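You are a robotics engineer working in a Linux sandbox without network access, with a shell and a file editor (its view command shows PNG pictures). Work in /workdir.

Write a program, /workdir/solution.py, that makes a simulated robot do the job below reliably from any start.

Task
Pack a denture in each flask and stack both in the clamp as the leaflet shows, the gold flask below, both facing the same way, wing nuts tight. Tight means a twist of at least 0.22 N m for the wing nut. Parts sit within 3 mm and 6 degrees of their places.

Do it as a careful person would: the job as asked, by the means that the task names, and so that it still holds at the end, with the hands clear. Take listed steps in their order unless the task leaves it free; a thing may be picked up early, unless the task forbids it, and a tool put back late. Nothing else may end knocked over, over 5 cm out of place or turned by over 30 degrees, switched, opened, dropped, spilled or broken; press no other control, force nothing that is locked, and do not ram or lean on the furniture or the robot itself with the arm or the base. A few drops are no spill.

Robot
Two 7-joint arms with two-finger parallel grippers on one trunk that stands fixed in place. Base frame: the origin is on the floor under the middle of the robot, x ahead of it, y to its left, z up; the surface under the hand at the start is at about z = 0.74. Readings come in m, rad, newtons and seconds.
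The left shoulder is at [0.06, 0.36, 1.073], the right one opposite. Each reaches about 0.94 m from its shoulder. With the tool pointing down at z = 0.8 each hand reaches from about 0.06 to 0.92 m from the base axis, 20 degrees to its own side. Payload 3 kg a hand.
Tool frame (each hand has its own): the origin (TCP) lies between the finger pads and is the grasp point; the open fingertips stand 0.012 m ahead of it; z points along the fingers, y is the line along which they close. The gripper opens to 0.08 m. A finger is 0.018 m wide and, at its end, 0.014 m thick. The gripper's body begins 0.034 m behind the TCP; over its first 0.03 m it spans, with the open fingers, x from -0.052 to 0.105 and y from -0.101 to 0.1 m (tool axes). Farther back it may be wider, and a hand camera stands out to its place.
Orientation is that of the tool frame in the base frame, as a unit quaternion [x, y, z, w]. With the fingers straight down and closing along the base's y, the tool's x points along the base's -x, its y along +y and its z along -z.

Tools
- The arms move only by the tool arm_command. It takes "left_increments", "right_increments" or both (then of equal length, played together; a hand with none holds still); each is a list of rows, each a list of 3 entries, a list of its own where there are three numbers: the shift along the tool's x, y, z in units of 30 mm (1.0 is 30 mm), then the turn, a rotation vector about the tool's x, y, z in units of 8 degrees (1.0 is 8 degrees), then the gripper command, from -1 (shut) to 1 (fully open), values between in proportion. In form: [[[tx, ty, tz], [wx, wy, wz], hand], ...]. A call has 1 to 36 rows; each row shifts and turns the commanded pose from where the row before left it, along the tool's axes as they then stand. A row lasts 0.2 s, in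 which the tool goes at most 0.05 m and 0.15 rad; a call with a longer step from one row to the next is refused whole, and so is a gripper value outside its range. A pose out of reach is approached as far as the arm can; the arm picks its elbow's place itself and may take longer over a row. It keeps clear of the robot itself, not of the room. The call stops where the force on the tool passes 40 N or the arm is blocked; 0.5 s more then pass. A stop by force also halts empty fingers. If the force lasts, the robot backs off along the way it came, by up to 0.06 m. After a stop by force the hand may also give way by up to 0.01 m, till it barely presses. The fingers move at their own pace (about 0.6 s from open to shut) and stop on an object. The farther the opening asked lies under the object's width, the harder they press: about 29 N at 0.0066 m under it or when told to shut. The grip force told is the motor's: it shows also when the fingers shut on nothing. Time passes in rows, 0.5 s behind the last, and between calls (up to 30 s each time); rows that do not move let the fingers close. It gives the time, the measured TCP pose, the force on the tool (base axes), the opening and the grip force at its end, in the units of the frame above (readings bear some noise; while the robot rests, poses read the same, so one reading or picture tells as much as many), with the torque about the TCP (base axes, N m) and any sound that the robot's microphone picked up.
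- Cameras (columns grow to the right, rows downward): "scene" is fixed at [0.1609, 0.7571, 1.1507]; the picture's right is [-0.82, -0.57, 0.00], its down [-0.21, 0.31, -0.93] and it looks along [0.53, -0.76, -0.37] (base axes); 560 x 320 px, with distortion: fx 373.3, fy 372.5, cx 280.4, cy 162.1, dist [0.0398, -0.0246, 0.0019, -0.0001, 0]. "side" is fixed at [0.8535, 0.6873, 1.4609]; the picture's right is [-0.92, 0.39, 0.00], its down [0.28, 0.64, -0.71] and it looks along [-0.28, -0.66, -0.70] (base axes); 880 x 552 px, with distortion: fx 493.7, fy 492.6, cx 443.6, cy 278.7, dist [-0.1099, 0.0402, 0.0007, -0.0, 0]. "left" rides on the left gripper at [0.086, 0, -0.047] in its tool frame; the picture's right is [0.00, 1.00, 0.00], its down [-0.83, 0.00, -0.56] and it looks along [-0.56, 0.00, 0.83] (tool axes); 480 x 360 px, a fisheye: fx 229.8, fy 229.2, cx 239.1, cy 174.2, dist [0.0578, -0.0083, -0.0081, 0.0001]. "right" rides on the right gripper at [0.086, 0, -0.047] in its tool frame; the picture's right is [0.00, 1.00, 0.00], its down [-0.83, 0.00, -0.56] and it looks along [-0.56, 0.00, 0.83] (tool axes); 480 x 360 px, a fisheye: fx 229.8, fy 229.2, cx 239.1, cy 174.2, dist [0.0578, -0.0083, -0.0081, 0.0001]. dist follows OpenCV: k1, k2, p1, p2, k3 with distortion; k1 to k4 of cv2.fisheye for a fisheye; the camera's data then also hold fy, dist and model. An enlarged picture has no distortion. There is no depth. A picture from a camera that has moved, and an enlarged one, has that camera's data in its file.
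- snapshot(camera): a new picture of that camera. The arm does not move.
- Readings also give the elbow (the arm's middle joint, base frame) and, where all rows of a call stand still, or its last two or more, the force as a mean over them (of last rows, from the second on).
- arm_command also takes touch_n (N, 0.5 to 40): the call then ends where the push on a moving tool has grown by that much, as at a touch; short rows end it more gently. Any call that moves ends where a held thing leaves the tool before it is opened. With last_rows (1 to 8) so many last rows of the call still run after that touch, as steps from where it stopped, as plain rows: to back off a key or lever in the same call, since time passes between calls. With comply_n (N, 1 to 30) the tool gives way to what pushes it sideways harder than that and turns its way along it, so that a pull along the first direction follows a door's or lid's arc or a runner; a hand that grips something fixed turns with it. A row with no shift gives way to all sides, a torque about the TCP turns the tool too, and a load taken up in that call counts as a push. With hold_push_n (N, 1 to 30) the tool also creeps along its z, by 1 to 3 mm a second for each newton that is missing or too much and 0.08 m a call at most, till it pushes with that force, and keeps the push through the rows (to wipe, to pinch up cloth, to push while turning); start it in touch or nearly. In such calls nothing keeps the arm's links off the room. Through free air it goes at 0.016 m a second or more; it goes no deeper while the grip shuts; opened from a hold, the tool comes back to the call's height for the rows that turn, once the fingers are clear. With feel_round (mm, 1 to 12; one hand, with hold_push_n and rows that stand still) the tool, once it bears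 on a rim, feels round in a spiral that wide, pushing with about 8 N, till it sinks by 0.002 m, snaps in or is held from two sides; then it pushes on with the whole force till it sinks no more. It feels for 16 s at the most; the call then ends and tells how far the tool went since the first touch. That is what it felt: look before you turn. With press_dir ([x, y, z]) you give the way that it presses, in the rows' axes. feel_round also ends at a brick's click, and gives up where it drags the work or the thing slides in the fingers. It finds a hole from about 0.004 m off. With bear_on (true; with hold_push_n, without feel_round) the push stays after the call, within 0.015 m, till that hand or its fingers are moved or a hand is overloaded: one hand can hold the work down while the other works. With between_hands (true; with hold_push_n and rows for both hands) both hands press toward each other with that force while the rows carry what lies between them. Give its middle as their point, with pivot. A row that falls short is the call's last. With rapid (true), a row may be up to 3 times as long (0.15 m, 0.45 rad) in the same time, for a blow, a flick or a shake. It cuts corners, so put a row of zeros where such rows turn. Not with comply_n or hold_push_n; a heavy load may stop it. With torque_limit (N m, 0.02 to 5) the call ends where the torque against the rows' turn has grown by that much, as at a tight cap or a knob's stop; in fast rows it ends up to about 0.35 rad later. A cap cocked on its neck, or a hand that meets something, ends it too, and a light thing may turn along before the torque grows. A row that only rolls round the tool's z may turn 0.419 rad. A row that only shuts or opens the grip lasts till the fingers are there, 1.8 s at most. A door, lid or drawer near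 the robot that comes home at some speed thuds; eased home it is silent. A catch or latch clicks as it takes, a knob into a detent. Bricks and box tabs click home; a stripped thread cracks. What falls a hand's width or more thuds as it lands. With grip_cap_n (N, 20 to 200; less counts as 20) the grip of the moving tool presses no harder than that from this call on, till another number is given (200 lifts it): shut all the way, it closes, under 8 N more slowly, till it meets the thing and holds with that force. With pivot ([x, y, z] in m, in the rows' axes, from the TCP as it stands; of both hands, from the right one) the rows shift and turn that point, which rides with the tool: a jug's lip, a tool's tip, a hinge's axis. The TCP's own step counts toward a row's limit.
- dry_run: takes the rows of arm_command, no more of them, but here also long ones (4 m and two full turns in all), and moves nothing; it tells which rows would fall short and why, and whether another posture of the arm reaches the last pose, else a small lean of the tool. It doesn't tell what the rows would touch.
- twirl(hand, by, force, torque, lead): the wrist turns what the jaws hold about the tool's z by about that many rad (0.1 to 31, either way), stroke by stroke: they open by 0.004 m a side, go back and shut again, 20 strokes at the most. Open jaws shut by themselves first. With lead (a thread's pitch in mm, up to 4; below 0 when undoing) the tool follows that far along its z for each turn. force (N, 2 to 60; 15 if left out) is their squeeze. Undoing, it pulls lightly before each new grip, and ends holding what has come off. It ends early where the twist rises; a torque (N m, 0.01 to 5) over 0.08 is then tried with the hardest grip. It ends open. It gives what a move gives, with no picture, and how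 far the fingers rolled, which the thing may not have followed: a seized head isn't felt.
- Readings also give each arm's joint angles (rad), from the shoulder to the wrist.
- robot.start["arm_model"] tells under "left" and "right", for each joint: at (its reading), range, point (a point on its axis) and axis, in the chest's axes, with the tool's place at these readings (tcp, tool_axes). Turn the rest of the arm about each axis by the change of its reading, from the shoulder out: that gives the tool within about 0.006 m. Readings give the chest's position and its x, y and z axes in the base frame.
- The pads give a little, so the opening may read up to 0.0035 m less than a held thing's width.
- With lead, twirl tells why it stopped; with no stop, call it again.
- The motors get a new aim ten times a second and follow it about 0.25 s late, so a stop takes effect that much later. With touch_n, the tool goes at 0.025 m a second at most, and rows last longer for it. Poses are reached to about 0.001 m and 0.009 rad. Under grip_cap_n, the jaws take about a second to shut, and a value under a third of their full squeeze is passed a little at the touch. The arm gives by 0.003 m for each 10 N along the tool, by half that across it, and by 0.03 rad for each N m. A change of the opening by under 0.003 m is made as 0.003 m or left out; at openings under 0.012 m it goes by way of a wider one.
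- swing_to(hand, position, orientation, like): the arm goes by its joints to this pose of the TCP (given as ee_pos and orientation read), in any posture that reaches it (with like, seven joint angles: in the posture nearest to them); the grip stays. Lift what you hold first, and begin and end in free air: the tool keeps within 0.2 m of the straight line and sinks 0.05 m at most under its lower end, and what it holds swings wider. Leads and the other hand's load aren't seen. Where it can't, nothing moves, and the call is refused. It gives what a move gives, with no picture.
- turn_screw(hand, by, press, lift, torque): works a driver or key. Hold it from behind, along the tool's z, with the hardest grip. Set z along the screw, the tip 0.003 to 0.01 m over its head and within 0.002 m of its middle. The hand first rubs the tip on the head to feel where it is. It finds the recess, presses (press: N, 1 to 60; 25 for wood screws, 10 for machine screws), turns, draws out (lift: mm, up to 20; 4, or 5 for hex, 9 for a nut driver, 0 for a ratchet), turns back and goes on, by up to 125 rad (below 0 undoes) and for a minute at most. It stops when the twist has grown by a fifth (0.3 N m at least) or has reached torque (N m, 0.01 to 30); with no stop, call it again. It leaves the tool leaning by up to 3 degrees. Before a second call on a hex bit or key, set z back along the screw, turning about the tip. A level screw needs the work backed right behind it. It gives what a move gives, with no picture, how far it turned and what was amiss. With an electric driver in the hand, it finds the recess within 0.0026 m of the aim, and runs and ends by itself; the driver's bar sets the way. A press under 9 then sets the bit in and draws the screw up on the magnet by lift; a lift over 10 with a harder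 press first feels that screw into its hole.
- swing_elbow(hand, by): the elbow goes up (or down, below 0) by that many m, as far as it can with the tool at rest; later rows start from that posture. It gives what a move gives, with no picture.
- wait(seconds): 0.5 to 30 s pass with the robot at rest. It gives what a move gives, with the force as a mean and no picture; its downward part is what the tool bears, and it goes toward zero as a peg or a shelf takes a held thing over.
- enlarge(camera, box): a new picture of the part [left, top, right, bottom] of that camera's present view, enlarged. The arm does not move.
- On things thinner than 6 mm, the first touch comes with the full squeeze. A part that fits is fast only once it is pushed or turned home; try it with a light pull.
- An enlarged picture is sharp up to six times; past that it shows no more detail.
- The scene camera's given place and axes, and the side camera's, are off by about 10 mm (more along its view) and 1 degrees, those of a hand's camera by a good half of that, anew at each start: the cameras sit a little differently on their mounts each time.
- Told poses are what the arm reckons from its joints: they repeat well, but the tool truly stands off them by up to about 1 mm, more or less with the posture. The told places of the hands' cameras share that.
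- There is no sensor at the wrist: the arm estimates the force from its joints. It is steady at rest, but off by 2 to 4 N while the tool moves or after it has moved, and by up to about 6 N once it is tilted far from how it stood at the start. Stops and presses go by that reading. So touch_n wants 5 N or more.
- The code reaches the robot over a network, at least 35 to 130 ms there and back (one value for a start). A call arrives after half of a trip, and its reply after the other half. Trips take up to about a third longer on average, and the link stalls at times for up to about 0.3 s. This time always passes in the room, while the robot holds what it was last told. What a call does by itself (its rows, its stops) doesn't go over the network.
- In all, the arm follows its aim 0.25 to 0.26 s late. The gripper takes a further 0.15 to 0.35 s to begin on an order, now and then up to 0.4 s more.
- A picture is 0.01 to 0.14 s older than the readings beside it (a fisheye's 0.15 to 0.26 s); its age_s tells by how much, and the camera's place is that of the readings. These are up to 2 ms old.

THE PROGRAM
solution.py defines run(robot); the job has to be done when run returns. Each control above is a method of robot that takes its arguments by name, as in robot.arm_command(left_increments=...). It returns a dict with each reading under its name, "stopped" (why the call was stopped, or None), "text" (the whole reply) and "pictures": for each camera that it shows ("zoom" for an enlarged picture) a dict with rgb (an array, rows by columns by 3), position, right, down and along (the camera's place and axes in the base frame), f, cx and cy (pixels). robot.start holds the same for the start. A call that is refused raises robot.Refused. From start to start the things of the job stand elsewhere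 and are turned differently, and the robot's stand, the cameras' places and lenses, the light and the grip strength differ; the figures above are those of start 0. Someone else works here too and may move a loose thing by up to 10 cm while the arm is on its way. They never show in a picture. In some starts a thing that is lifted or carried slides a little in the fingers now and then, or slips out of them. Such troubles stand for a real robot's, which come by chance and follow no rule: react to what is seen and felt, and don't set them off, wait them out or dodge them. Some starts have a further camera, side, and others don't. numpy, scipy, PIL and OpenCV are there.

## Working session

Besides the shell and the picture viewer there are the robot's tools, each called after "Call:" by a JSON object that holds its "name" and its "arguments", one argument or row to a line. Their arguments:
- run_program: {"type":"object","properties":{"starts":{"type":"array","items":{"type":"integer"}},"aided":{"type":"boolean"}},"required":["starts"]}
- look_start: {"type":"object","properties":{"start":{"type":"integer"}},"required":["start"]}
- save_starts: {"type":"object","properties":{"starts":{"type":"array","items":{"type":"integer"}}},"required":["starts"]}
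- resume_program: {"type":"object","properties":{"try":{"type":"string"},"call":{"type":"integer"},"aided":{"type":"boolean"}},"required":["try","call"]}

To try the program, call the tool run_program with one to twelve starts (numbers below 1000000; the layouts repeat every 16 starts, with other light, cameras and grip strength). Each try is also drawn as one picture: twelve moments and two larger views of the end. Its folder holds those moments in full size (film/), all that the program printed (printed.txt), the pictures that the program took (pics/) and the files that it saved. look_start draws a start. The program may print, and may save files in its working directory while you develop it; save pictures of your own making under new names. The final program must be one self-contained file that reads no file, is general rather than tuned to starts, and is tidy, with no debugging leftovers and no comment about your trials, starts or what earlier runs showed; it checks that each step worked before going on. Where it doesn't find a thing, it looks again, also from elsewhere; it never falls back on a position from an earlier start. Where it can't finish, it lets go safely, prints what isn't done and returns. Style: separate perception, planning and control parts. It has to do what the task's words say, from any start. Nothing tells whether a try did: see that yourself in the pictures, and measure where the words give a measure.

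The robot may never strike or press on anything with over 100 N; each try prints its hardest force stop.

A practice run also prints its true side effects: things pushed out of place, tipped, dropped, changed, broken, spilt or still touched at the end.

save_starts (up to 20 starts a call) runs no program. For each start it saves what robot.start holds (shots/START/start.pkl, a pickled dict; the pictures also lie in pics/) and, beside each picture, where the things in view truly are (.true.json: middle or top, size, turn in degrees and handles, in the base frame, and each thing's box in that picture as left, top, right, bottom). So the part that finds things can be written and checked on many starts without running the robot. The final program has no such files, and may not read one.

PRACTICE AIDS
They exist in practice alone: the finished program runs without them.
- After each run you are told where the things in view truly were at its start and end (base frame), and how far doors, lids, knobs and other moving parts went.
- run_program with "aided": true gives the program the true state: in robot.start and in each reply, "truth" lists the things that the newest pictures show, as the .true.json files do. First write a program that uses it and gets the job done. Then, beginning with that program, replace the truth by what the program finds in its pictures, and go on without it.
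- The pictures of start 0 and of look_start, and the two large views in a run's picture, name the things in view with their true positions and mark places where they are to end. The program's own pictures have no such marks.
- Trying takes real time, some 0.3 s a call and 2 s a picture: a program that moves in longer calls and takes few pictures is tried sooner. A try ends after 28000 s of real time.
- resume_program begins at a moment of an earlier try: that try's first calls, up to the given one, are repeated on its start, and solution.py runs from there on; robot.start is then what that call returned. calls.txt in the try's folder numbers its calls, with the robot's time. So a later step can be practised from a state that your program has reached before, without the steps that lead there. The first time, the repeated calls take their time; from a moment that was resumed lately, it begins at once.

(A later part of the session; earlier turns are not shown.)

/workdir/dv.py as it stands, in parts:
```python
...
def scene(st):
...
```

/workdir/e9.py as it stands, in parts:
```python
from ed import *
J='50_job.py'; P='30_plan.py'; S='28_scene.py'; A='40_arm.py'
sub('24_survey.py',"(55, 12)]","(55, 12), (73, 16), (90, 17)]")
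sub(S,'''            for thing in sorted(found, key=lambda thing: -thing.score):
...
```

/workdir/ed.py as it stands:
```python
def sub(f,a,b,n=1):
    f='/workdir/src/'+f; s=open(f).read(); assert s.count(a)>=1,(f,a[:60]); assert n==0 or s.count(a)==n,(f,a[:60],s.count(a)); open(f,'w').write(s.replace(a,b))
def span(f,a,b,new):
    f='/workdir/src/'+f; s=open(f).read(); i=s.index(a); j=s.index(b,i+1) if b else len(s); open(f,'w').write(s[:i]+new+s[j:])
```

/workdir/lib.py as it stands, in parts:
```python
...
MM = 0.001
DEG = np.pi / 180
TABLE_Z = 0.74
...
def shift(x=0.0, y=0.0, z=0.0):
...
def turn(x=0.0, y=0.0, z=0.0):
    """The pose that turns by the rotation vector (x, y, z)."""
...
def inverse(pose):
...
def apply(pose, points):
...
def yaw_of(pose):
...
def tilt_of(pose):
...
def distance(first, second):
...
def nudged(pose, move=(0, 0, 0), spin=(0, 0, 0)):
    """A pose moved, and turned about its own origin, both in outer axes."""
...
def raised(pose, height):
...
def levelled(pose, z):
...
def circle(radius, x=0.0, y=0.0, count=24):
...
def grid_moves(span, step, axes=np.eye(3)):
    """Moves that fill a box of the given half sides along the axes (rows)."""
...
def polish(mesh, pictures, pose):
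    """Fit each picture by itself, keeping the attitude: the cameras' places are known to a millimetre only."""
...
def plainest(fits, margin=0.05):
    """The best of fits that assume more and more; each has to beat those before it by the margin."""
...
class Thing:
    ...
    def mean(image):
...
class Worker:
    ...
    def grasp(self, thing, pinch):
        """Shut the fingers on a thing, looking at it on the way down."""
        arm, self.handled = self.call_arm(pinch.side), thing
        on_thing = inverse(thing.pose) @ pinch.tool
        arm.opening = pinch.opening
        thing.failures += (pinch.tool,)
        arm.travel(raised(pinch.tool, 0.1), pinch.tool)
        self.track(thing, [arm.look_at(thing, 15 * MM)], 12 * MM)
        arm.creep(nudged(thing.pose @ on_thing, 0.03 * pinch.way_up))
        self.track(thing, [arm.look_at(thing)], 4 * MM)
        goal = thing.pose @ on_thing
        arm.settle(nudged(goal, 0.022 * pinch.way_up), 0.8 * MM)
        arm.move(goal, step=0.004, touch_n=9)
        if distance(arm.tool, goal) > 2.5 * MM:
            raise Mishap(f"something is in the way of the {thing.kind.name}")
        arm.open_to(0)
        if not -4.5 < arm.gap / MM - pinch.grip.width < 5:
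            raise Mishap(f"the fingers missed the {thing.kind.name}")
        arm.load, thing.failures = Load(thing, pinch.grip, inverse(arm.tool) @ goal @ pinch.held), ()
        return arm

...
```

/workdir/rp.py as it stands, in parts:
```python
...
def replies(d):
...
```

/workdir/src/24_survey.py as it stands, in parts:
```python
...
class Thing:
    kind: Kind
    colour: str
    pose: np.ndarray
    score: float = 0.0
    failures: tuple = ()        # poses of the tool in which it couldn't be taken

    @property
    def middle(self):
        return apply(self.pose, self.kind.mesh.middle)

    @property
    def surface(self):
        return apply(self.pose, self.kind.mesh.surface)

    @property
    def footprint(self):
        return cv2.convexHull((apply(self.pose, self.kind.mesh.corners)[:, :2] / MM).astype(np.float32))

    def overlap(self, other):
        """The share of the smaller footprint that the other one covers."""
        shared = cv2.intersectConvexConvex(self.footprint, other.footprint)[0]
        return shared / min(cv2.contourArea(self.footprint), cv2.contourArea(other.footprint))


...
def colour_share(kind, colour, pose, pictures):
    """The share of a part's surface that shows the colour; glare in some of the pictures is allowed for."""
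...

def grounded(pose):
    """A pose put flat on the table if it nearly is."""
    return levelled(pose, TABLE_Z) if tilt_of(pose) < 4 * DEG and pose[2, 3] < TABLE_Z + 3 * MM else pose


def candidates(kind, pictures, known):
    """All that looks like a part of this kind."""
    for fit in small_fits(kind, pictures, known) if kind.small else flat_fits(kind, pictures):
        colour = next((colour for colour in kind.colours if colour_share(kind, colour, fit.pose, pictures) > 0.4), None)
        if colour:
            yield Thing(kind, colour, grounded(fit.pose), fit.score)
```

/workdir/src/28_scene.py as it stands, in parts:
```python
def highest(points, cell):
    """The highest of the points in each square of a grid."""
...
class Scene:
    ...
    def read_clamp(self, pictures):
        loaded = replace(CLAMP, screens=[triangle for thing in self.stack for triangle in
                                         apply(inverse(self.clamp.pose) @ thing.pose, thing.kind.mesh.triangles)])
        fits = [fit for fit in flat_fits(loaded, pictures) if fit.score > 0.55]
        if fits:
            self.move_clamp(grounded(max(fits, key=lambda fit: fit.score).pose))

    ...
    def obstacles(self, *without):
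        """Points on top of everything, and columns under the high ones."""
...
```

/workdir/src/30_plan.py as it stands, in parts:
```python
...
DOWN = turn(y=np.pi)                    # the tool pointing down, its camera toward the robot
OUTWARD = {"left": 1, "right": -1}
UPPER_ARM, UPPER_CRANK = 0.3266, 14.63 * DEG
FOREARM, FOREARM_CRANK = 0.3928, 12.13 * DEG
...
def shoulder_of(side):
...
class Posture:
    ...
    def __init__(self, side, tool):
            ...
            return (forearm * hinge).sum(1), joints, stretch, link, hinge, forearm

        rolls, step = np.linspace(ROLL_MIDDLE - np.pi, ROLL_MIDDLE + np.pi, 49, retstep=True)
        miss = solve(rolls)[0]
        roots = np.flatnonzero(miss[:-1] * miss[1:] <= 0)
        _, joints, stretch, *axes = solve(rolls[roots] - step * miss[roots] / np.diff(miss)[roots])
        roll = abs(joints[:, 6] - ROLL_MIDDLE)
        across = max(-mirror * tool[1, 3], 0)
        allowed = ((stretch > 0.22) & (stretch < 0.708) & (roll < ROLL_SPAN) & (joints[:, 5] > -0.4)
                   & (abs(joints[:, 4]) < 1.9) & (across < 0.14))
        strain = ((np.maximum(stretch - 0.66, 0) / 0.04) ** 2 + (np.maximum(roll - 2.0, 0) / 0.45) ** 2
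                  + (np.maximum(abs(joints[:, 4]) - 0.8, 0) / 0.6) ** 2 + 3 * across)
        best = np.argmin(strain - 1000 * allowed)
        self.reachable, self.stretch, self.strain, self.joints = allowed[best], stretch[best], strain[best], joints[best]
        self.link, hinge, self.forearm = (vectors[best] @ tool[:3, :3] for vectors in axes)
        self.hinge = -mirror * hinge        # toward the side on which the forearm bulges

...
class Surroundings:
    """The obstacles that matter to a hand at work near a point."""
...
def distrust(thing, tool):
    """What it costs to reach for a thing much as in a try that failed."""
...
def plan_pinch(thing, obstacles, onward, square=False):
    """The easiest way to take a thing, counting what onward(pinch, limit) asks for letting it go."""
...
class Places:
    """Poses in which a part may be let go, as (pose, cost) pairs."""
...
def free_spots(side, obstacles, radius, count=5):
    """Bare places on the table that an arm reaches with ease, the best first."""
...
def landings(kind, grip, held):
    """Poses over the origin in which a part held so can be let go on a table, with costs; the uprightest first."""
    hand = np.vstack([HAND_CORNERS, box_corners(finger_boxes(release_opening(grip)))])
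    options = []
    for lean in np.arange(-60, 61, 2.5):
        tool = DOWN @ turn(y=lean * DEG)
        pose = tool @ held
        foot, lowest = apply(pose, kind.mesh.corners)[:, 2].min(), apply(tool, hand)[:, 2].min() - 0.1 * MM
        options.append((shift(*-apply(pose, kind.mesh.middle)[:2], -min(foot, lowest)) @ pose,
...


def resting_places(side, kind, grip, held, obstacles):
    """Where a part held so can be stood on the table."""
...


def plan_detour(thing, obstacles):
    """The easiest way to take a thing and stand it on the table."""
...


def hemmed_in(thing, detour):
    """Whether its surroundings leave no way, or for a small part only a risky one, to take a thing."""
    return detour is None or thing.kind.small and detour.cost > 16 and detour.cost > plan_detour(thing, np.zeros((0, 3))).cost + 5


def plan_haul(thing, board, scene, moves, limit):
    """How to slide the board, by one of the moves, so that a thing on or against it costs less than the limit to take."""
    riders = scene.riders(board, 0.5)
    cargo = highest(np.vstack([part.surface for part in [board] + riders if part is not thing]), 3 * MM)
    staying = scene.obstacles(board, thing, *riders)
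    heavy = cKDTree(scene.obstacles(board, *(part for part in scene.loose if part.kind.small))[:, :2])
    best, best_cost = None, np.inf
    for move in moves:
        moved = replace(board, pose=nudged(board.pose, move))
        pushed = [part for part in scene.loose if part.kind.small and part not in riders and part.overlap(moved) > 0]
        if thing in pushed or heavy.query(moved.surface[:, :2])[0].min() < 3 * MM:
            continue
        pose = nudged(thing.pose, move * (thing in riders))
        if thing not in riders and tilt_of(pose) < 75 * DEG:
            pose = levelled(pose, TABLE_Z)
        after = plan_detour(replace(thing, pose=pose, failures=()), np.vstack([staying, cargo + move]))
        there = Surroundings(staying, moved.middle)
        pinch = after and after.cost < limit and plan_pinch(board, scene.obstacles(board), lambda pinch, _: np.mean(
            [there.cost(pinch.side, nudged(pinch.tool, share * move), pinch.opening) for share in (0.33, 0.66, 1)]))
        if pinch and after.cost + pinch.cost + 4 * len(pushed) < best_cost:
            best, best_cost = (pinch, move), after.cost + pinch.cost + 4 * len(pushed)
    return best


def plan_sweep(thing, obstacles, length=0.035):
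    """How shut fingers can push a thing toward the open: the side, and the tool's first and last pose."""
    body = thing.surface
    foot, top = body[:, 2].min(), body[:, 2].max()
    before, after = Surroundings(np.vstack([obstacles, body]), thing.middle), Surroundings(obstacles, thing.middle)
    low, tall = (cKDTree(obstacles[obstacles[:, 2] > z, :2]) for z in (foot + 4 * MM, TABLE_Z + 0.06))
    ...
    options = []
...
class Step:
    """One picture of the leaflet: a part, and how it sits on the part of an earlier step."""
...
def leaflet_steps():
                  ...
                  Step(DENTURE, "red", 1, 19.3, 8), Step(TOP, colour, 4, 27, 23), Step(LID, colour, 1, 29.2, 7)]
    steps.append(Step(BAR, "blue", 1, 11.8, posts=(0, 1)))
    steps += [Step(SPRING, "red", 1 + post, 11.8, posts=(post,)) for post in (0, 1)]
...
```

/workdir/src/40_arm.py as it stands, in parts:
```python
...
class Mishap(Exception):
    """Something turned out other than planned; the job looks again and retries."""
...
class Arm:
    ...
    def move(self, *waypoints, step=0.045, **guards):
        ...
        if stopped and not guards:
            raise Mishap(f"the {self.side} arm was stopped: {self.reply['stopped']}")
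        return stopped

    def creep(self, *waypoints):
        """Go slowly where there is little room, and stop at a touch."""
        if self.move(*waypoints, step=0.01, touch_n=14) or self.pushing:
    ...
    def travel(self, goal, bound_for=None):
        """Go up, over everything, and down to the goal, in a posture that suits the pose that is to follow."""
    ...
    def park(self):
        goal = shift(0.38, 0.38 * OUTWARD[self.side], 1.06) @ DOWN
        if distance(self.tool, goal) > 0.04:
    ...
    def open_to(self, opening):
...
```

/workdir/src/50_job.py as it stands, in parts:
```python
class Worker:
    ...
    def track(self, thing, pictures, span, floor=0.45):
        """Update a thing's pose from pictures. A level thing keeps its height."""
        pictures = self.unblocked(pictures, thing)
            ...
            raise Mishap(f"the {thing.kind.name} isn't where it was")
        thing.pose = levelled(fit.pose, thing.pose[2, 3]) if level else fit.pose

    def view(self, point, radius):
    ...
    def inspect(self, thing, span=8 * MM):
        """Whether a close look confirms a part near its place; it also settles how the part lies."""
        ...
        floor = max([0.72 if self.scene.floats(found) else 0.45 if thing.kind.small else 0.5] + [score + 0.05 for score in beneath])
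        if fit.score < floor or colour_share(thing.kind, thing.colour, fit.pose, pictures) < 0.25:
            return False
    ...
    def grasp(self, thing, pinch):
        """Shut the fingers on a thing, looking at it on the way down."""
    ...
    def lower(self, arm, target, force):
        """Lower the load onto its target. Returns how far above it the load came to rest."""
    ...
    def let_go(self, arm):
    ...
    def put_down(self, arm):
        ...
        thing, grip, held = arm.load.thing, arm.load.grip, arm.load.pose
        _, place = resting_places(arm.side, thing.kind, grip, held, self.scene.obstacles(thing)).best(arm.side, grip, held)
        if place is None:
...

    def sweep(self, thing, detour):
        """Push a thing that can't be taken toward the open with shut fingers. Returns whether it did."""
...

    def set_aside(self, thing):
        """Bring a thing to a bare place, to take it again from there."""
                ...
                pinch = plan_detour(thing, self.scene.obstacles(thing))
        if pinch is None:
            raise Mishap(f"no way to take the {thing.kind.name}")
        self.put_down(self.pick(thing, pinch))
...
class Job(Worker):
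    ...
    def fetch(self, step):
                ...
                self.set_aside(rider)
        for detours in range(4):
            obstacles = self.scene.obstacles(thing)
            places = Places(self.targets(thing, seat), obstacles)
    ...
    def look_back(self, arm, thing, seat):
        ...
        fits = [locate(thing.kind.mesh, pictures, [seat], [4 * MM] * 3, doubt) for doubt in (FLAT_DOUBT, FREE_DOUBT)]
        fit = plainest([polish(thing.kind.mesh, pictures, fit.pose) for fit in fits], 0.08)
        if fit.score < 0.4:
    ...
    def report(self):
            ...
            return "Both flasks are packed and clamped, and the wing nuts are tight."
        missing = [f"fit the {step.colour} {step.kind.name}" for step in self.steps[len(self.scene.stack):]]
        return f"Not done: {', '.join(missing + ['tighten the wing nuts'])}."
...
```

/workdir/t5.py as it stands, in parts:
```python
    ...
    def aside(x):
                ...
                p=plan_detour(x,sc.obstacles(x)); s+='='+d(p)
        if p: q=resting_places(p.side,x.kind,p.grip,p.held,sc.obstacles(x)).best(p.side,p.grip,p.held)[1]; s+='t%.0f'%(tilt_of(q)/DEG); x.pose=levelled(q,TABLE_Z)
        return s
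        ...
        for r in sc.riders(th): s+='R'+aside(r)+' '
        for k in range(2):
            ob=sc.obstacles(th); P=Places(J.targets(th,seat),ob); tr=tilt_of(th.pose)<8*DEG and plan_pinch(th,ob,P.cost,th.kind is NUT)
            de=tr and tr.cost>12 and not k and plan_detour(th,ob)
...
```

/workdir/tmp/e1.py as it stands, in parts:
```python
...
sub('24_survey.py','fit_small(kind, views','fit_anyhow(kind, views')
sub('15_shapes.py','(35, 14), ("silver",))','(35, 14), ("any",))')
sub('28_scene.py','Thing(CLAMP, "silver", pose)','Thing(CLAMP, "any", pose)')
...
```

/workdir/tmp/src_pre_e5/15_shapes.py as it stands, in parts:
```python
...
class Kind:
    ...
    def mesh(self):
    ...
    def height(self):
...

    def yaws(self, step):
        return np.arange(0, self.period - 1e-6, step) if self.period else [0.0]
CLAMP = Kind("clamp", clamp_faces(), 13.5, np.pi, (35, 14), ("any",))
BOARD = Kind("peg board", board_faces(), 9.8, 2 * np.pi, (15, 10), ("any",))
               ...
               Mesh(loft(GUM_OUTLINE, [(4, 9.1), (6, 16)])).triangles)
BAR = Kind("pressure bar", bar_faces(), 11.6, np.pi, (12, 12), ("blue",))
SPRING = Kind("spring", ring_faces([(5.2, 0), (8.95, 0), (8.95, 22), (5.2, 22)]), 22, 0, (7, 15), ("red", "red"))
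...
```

```bash
cd /workdir; cat > e10.py <<'EOF'
from ed import *
# colours
sub('15_shapes.py','(12, 12), ("blue",))','(12, 12), ("any",))')
sub('30_plan.py','Step(BAR, "blue"','Step(BAR, "any"')
sub('15_shapes.py','''    def yaws(self, step):''','''    @property
    def two_coloured(self):
        return len(set(self.colours)) > 1

    def foot(self, pose):
        """The height of a part's lowest point."""
        return apply(pose, self.mesh.corners)[:, 2].min()

    def yaws(self, step):''')
sub('50_job.py','''        missing = [f"fit the {step.colour} {step.kind.name}" for step in self.steps[len(self.scene.stack):]]''',
'''        missing = [f"fit the {(step.colour + ' ') * step.kind.two_coloured}{step.kind.name}"
                   for step in self.steps[len(self.scene.stack):]]''')
sub('50_job.py','''        if fit.score < floor or colour_share(thing.kind, thing.colour, fit.pose, pictures) < 0.25:''',
'''        unmistakable = fit.score > 0.65 and not thing.kind.small and not thing.kind.two_coloured
        if fit.score < floor or not unmistakable and colour_share(thing.kind, thing.colour, fit.pose, pictures) < 0.25:''')
# grounding
span('24_survey.py','def grounded(pose):','def candidates','''def grounded(kind, pose):
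    """A part's pose put on the table if it nearly touches it, and flat if it nearly lies so."""
    if kind.foot(pose) > TABLE_Z + 3 * MM:
        return pose
    return levelled(pose, TABLE_Z) if tilt_of(pose) < 4 * DEG else raised(pose, TABLE_Z - kind.foot(pose))


''')
sub('24_survey.py','grounded(fit.pose)','grounded(kind, fit.pose)')
sub('28_scene.py','grounded(max(','grounded(CLAMP, max(')
sub('50_job.py','grounded(fit.pose)','grounded(thing.kind, fit.pose)')
sub('50_job.py','''from pictures. A level thing keeps its height."""''','''from pictures. It keeps its height."""''')
sub('50_job.py','''        thing.pose = levelled(fit.pose, thing.pose[2, 3]) if level else fit.pose
''','''        sight = thing.middle - pictures[-1].eye
        rise = thing.kind.foot(fit.pose) - thing.kind.foot(thing.pose)
        thing.pose = levelled(fit.pose, thing.pose[2, 3]) if level else nudged(fit.pose, -rise * sight / sight[2])
''')
# look back
sub('50_job.py','''        fit = plainest([polish(thing.kind.mesh, pictures, fit.pose) for fit in fits], 0.08)''',
'''        fit = plainest([polish(thing.kind.mesh, pictures, pose) for pose in [seat] + [fit.pose for fit in fits]], 0.08)''')
# arrival
sub('40_arm.py','''            raise Mishap(f"the {self.side} arm was stopped: {self.reply['stopped']}")
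        return stopped
''','''            raise Mishap(f"the {self.side} arm was stopped: {self.reply['stopped']}")
        if not stopped and distance(self.tool, poses[-1]) > 10 * MM:
            raise Mishap(f"the {self.side} arm can't reach its goal")
        return stopped
''')
sub('40_arm.py','''        goal = shift(0.38, 0.38 * OUTWARD[self.side], 1.06) @ DOWN''','''        goal = shift(*PARKED * (1, OUTWARD[self.side], 1)) @ DOWN''')
sub('30_plan.py','''UPPER_ARM, UPPER_CRANK =''','''PARKED = np.array([0.38, 0.38, 1.06])   # where the left hand waits, the right one opposite
UPPER_ARM, UPPER_CRANK =''')
sub('30_plan.py','''        allowed = ((stretch > 0.22)''','''        apart = np.linalg.norm((flange + shoulder_of(side) - PARKED * (1, -mirror, 1))[:2])
        allowed = ((stretch > 0.22)''')
sub('30_plan.py','& (across < 0.14))','& (across < 0.14) & (apart > 0.235))')
# places
span('30_plan.py','def resting_places','def plan_detour','''def resting_places(side, thing, grip, held, obstacles):
    """Where a part held so can be stood on the table."""
    spots = free_spots(side, obstacles, thing.kind.mesh.radius + 0.01)
    poses = [(shift(*spot) @ turn(z=yaw * DEG) @ pose, 3 * cost + 0.4 * rank)
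             for pose, cost in landings(thing.kind, grip, held)[:20] for rank, spot in enumerate(spots) for yaw in range(0, 360, 30)]
    return Places([(pose, cost + distrust(thing, pose @ inverse(held))) for pose, cost in poses], obstacles, 0)


''')
sub('30_plan.py','''        foot, lowest = apply(pose, kind.mesh.corners)[:, 2].min(), apply''','''        foot, lowest = kind.foot(pose), apply''')
span('50_job.py','''        _, place = resting_places(''','''    def sweep(self''','''        _, place = resting_places(arm.side, thing, grip, held, self.scene.obstacles(thing)).best(arm.side, grip, held)
        if place is None:
            raise Mishap(f"no room for the {thing.kind.name}")
        tool = place @ inverse(held)
        thing.failures += (tool,)
        arm.travel(raised(tool, 0.06), tool)
        self.lower(arm, place, 8)
        self.let_go(arm)
        thing.pose, thing.failures = place, ()

    def haul(self, thing, detour):
        """Slide the bar, or the peg board by a small part, if that makes the part much easier to take. Returns whether it did."""
        if thing.kind is BAR:
            sledge, moves = thing, grid_moves((0.12,), 0.03, turn(z=yaw_of(thing.pose))[:3, :1].T)
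        else:
            sledge = next((part for part in self.scene.loose
                           if thing.kind.small and part.kind is BOARD and distance(part.pose, thing.pose) < 0.11), None)
            moves = np.c_[circle(self.LEEWAY)[::3], np.zeros(8)] - self.hauled
        moves = moves[np.linalg.norm(moves, axis=1) > 0.02]
        plan = sledge and plan_haul(thing, sledge, self.scene, moves, detour.cost - 5 if detour else np.inf)
        if not plan:
            return False
        riders = self.scene.riders(sledge, 0.5)
        arm = self.grasp(sledge, plan[0])
        before = arm.tool
        try:
            arm.move(nudged(before, plan[1]), step=0.003, touch_n=15)
        finally:
            move = (arm.tool - before)[:3, 3] * (1, 1, 0)
            self.hauled += move * (sledge.kind is BOARD)
            for rider in riders:
                rider.pose = nudged(rider.pose, move)
            arm.open_to(plan[0].opening)
        return True

''')
span('50_job.py','''    def set_aside(self''','''        if pinch is None:
            raise Mishap(f"no way to take''','''    def loosen(self, thing):
        """Make room round a thing that is hemmed in. Returns the easiest way to take it then."""
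        pinch = plan_detour(thing, self.scene.obstacles(thing))
        for remedy in (self.haul, self.sweep, self.sweep):
            if hemmed_in(thing, pinch) and remedy(thing, pinch):
                if not self.inspect(thing, 30 * MM):
                    raise Mishap(f"the {thing.kind.name} isn't where it was pushed")
                pinch = plan_detour(thing, self.scene.obstacles(thing))
        return pinch

    def set_aside(self, thing):
        """Bring a thing to a bare place, to take it again from there."""
        pinch = self.loosen(thing)
''')
sub('50_job.py','''        for detours in range(4):
''','''        if thing.kind is BAR:
            self.loosen(thing)
        for detours in range(4):
''')
span('30_plan.py','def hemmed_in','def plan_sweep','''def hemmed_in(thing, detour):
    """Whether its surroundings leave no way to take a thing, or for the bar or a small part only a risky one."""
    limit = 9 if thing.kind is BAR else 16 if thing.kind.small else np.inf
    return detour is None or detour.cost > limit and detour.cost > plan_detour(thing, np.zeros((0, 3))).cost + 5


def plan_haul(thing, sledge, scene, moves, limit):
    """How to slide a flat part, the sledge, by one of the moves so that a thing then costs less than the limit to take.

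    The thing is the sledge itself, or lies on or against it.
    """
    riders = [sledge] + scene.riders(sledge, 0.5)
    cargo = highest(np.vstack([part.surface[:0 if part is thing else None] for part in riders]), 3 * MM)
    staying = scene.obstacles(thing, *riders)
    heavy = cKDTree(scene.obstacles(sledge, *(part for part in scene.loose if part.kind.small))[:, :2])
    best, best_cost = None, np.inf
    for move in moves:
        moved = replace(sledge, pose=nudged(sledge.pose, move))
        pushed = [part for part in scene.loose if part.kind.small and part not in riders and part.overlap(moved) > 0]
        if thing in pushed or heavy.query(moved.surface[:, :2])[0].min() < 3 * MM:
            continue
        pose = nudged(thing.pose, move * (thing in riders))
        if thing not in riders and tilt_of(pose) < 75 * DEG:
            pose = levelled(pose, TABLE_Z)
        after = plan_detour(replace(thing, pose=pose, failures=()), np.vstack([staying, cargo + move]))
        there = Surroundings(staying, moved.middle)
        pinch = after and after.cost < limit and plan_pinch(sledge, scene.obstacles(sledge), lambda pinch, _: np.mean(
            [there.cost(pinch.side, nudged(pinch.tool, share * move), pinch.opening) for share in (0.15, 0.33, 0.66, 1)]))
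        if pinch and after.cost + pinch.cost + 4 * len(pushed) < best_cost:
            best, best_cost = (pinch, move), after.cost + pinch.cost + 4 * len(pushed)
    return best


''')
EOF
python e10.py && python mk.py && python - <<'EOF'
s=open('/workdir/t5.py').read()
s=s.replace("resting_places(p.side,x.kind,","resting_places(p.side,x,")
s=s.replace("        for k in range(2):\n","""        if th.kind is BAR:
            p=plan_detour(th,sc.obstacles(th))
            if hemmed_in(th,p):
                mv=grid_moves((0.12,),0.03,turn(z=yaw_of(th.pose))[:3,:1].T); t1=time.time(); pl=plan_haul(th,th,sc,mv[np.linalg.norm(mv,axis=1)>.02],p.cost-5 if p else np.inf); s+=d(p)+' (%.0fs)'%(time.time()-t1)
                if pl: th.pose=nudged(th.pose,pl[1]); s+=' DRAW%s%s>'%((pl[1][:2]*1000).round(),d(pl[0]))
                else: s+=' NODRAW '
        for k in range(2):
""")
open('/workdir/t5.py','w').write(s)
EOF
export OMP_NUM_THREADS=1; (python t5.py 0 1 2 3 4 5 6 7 > tmp/a.txt 2>&1 &  python t5.py 8 9 10 11 12 13 14 15 > tmp/b.txt 2>&1; wait); cat tmp/a.txt tmp/b.txt
```

```text
Traceback (most recent call last):
  File "/workdir/t5.py", line 32, in <module>
    th=J.find(step); seat=J.seat_of(step); s=th.kind.name.split()[-1][:3]+'(%.0f,%.0f):'%tuple(th.middle[:2]*1000)
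  File "/workdir/lib.py", line 1912, in find
    raise Mishap(f"no {step.kind.name} in sight")
lib.Mishap: no pressure bar in sight
Traceback (most recent call last):
  File "/workdir/t5.py", line 32, in <module>
    th=J.find(step); seat=J.seat_of(step); s=th.kind.name.split()[-1][:3]+'(%.0f,%.0f):'%tuple(th.middle[:2]*1000)
  File "/workdir/lib.py", line 1912, in find
    raise Mishap(f"no {step.kind.name} in sight")
lib.Mishap: no pressure bar in sight
```

```bash
cd /workdir; export OMP_NUM_THREADS=1; (python t4.py 0 1 2 3 4 5 6 7 > tmp/a.txt 2>&1 &  python t4.py 8 9 10 11 12 13 14 15 > tmp/b.txt 2>&1; wait); cut -c1-50 tmp/a.txt tmp/b.txt; (python t5.py 0 1 2 3 4 5 6 7 > tmp/a.txt 2>&1 &  python t5.py 8 9 10 11 12 13 14 15 > tmp/b.txt 2>&1; wait); cat tmp/a.txt tmp/b.txt
```

```text
0 29s n=14 min=0.00 err [1.2 0.5] sp0.93(0.78,0.14
1 30s n=14 min=0.00 err [1.6 0.4] sp0.88(0.52,-0.1
2 29s n=14 min=0.00 err [1.1 0.6] sp0.93(0.78,0.34
3 31s n=14 min=0.00 err [1.4 0.5] sp0.91(0.79,-0.0
4 31s n=14 min=0.00 err [1.3 0.8] sp0.96(0.78,0.42
5 31s n=14 min=0.00 err [1.3 0.5] sp0.97(0.75,0.13
6 30s n=14 min=0.00 err [1.  0.5] sp0.95(0.81,0.32
7 30s n=14 min=0.00 err [1.4 0.5] sp0.94(0.79,0.16
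8 27s n=14 min=0.00 err [1.4 0.5] sp0.89(0.74,-0.2
9 30s n=14 min=0.00 err [1.4 0.4] sp0.95(0.77,0.35
10 28s n=14 min=0.00 err [1.5 0.5] sp0.97(0.74,0.3
11 30s n=14 min=0.00 err [2.2 0.4] sp0.92(0.56,0.1
12 31s n=14 min=0.00 err [1.9 1. ] sp0.94(0.81,0.4
13 30s n=14 min=0.00 err [1.7 1.1] sp0.89(0.85,0.0
14 30s n=14 min=0.00 err [0.9 0.7] sp0.96(0.76,0.2
15 28s n=14 min=0.00 err [1.1 0.8] sp0.95(0.78,-0.
Still running in the background as job /tmp/bash_jobs.1000/43b373448de6 (pid 9063).
```

```bash
cd /workdir; for i in $(seq 50); do [ -f /tmp/bash_jobs.1000/43b373448de6/rc ] && break; sleep 10; done; cat tmp/a.txt tmp/b.txt
```

```text
0 27s den(781,-113):!r25/10Dr3/0t0>l2/0 bar(689,84):l13/30 (20s) DRAW[  3. 120.]l13/30>l9/22 nut(777,-39):Dr8/7t0>l2/0
1 48s lid(657,293):l11/30 bar(697,15):l17/35 (33s) DRAW[ -0. 120.]l17/35>l9/25 was(744,-26):Dr14/2t2>l2/0 nut(571,-121):Dr2/10t0>r2/0 nut(668,-123):Dr5/22t1>l2/0
2 21s dis(769,287):Rl2/0t0 l10/5 nut(636,60):Dl4/22t1>l2/0 nut(751,101):Dl2/0t0>l2/0
3 20s dis(793,323):l10/25 den(798,226):Dl3/0t0>l3/0 nut(651,119):Dl6/22t1>r2/0
4 62s dis(773,-189):Rr5/7t0 r2/0 bar(705,50):r19/35 (48s) DRAW[  -4. -120.]r19/35>r13/30 nut(774,-56):Dr10/30t0>l1/0
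5 42s dis(809,-301):Rr6/6t0 r2/0 bar(693,-57):r15/30 (34s) DRAW[  -7. -120.]r17/30>r9/25 nut(686,47):Dl6/22t0>l2/0
6 58s bar(701,66):l16/30 (35s) DRAW[  9. 120.]l17/30>l9/20 was(796,-24):Dr22/12 HAUL[ 0. 42.]l3/0=r8/35t0>l2/0
7 63s bar(701,-21):r14/30 (31s) DRAW[  -8. -120.]r15/30>r8/0 was(804,102):Dl25/42 HAUL[ -0. -42.]r5/0=l10/35t0>l2/0 nut(774,-60):Dr5/0t0>r2/0
8 15s dis(827,234):Rl4/2t1 l8/22 den(826,160):!l31/50Dl4/10t0>l3/0 den(847,-193):Dr6/22t1>r2/0 bar(733,-32):l10/30 (8s) DRAW[ -28. -117.]r13/30>r4/0 nut(782,91):Dl5/22t0>l1/0
9 29s den(724,206):!l22/15Dl3/10t0>l3/0 bar(693,75):r17/30 (18s) DRAW[ -6. 120.]l27/50>!l13/25Dl5/22t1>l4/0
10 7s den(823,-109):Dr5/10t0>r3/0 nut(694,131):Dl4/22t1>r2/0 nut(687,36):Dr6/35t0>r2/0
11 48s bar(653,54):l12/25 (26s) DRAW[ 11. 119.]l12/25>l4/0 nut(797,-125):Dr4/10t0>r2/0 nut(814,97):Dl5/10t0>l2/0
12 49s den(743,232):!l15/20Dl3/10t0>l3/0 bar(707,69):l31/50 (37s) DRAW[-4. 90.]l32/50>!l19/45Dl7/35t0>l4/0 nut(496,15):Dr3/0t0>l1/0
13 131s den(798,157):Dl15/22t1>r3/0 lid(699,300):l11/5 bar(746,16):r17/35 (31s) DRAW[  0. 120.]l34/40>l13/30 spr(845,18):!l29/39Dl29/39 pushes HAUL[-30. -30.]r17/30=r8/35t0>r2/0 nut(761,-112):Dr22/47t28>l2/0
14 18s dis(872,378):l12/25 dis(861,-193):r13/22 den(794,-73):!r26/45Dr7/10t0>l2/0
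15 108s bar(756,14):r15/30 (27s) DRAW[ -1. -60.]r17/30>!r27/40Dr8/35t0>l4/0 was(855,-6):DNONE HAUL[-30. -30.]r13/30=r12/35t0>r2/0 nut(855,131):Dl9/40t0>r2/0
```

```bash
cd /workdir; python - <<'EOF'
from ed import *
sub('50_job.py','grid_moves((0.12,), 0.03, turn(z=yaw_of(thing.pose))[:3, :1].T)','np.outer((-0.16, -0.11, -0.07, 0.07, 0.11, 0.16), thing.pose[:3, 0] * (1, 1, 0))')
s=open('t5.py').read().replace('grid_moves((0.12,),0.03,turn(z=yaw_of(th.pose))[:3,:1].T)','np.outer((-0.16, -0.11, -0.07, 0.07, 0.11, 0.16), th.pose[:3, 0] * (1, 1, 0))'); open('t5.py','w').write(s)
EOF
python mk.py; python ctx.py 027 12:155-172 14:145-160; python - <<'EOF'
from rp import replies
import numpy as np
for st,n in ((12,166),(14,156)):
    for k,name,kw,r in replies(f'/workdir/runs/027_start{st}'):
        if k==n: print(r['text'][:900]); print()
EOF
```

```text
== 12:155-172
#158 => look_bac 0.93* 0.62 [606.2 74.3 762.2|-85.8]
STEP 2 plaster mould call 158 t=198 cpu=54
pick plaster mould [457.7 371.7 740.0|80.1] left lean 0 cost 2.6 ((-3.9, 3.2, 23.5), -50.7) -> [1.0 4.9 32.1|140.7]
#162 => track 0.90* 0.90 [459.1 371.7 741.2|80.1]
#164 => track 0.91* 0.91 [458.7 371.9 741.1|0.1 -0.0 80.1]
#166 STOP stopped in row 6 (left hand): the force on the tool passed its limit at 40 N (the readings are from after the
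#167 open_to 0.0 gap 52.8 N 27 F[-1. -1.  0.] [454.4 369.6 771.9|0.2 -0.1 60.7]
#170 => check_lo 0.81* 0.81 [-0.1 4.9 31.3|-0.2 0.1 140.7]
#170 => check_lo 0.81* 0.81 [-0.1 4.9 31.3|-0.2 0.1 140.7]
== 14:145-160
#150 inspect/fit_anyh DISC 0.96 [390.5 -60.2 740.4|4.0]
pick knock-out disc [390.5 -60.1 740.0|4.0] right lean 5 cost 9.9 ((0, 0, 9), 135) -> [-4.3 -0.0 17.1|5.0 0.0 -45.0]
#152 => track 0.86* 0.86 [391.1 -59.2 740.5|3.9]
#154 => track 0.90* 0.91 [390.9 -59.3 740.2|4.0]
#156 STOP stopped in row 6 (right hand): the force on the tool passed its limit at 40 N (the readings are from after the
#157 open_to 0.0 gap 11.0 N 24 F[ 1.  1. -0.] [388.4 -60.3 757.4|-3.5 -3.7 -48.9]
#160 => check_lo 0.82* 0.82 [-4.9 0.1 16.9|5.1 0.1 -44.6]
#160 => check_lo 0.82* 0.82 [-4.9 0.1 16.9|5.1 0.1 -44.6]
time: 211.5
left_ee_pos: [0.4548, 0.3698, 0.7721]
left_orientation: [0.504, 0.863, 0.0, 0.002]
left_force: [-1.2, -1.0, 0.3]
left_ft_torque: [0.06, -0.14, 0.19]
left_finger_gap: 0.0638
left_grip_force: 0.1
left_joint angles: [-0.016, 0.309, -0.005, 2.704, 0.024, 0.127, -1.101]
left_elbow: [0.2339, 0.3629, 1.349]
right_ee_pos: [0.38, -0.3802, 1.0594]
right_orientation: [-0.001, 1.0, 0.001, 0.0]
right_force: [0.7, -1.1, -0.8]
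right_ft_torque: [0.23, -0.05, -0.1]
right_finger_gap: 0.08
right_grip_force: 0.1
right_joint angles: [0.003, -0.726, -0.063, 2.759, -0.045, 1.108, -0.026]
right_elbow: [-0.088, -0.3659, 1.364]
left joints allow a turn about the tool's z of: [3.491, -4.014]
chest position: [0.0, 0.0001, 1.0731]
chest axes: [[1.0, 0.0, -0.0001], [0.0, 1.0, 0.0], [0.0001, 0.0, 1.0]]
stops so far: 1, the hardest at 40 N
stopped in row 6 (left hand): the force on the tool passed its limit

time: 239.9
left_ee_pos: [0.3803, 0.3798, 1.0602]
left_orientation: [0.002, 1.0, 0.0, -0.002]
left_force: [0.9, 1.1, 0.5]
left_ft_torque: [0.01, -0.06, -0.05]
left_finger_gap: 0.018
left_grip_force: 0.1
left_joint angles: [-0.054, -0.723, -0.007, 2.754, -0.005, 1.114, -0.061]
left_elbow: [-0.0872, 0.3529, 1.3652]
right_ee_pos: [0.3889, -0.0612, 0.7574]
right_orientation: [-0.413, 0.909, -0.017, -0.041]
right_force: [1.0, 0.7, 0.3]
right_ft_torque: [0.0, 0.06, -0.06]
right_finger_gap: 0.022
right_grip_force: 0.0
right_joint angles: [0.71, 0.428, 0.021, 2.48, -0.049, 0.323, -0.077]
right_elbow: [0.2148, -0.224, 1.3258]
right joints allow a turn about the tool's z of: [2.967, -4.363]
chest position: [0.0001, 0.0002, 1.0732]
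chest axes: [[1.0, 0.0, -0.0001], [0.0, 1.0, -0.0001], [0.0001, 0.0001, 1.0]]
stops so far: 1, the hardest at 40 N
stopped in row 6 (right hand): the force on the tool p
```

```bash
cd /workdir; python - <<'EOF'
from ed import *
sub('50_job.py','        arm.move(goal, step=0.004, touch_n=9)','        arm.move(*(nudged(goal, rest * MM * pinch.way_up) for rest in (3, 1, 0)), step=0.004, touch_n=9)')
EOF
python mk.py; cp lib.py tmp/lib_028.py
```

```text
(no output)
```

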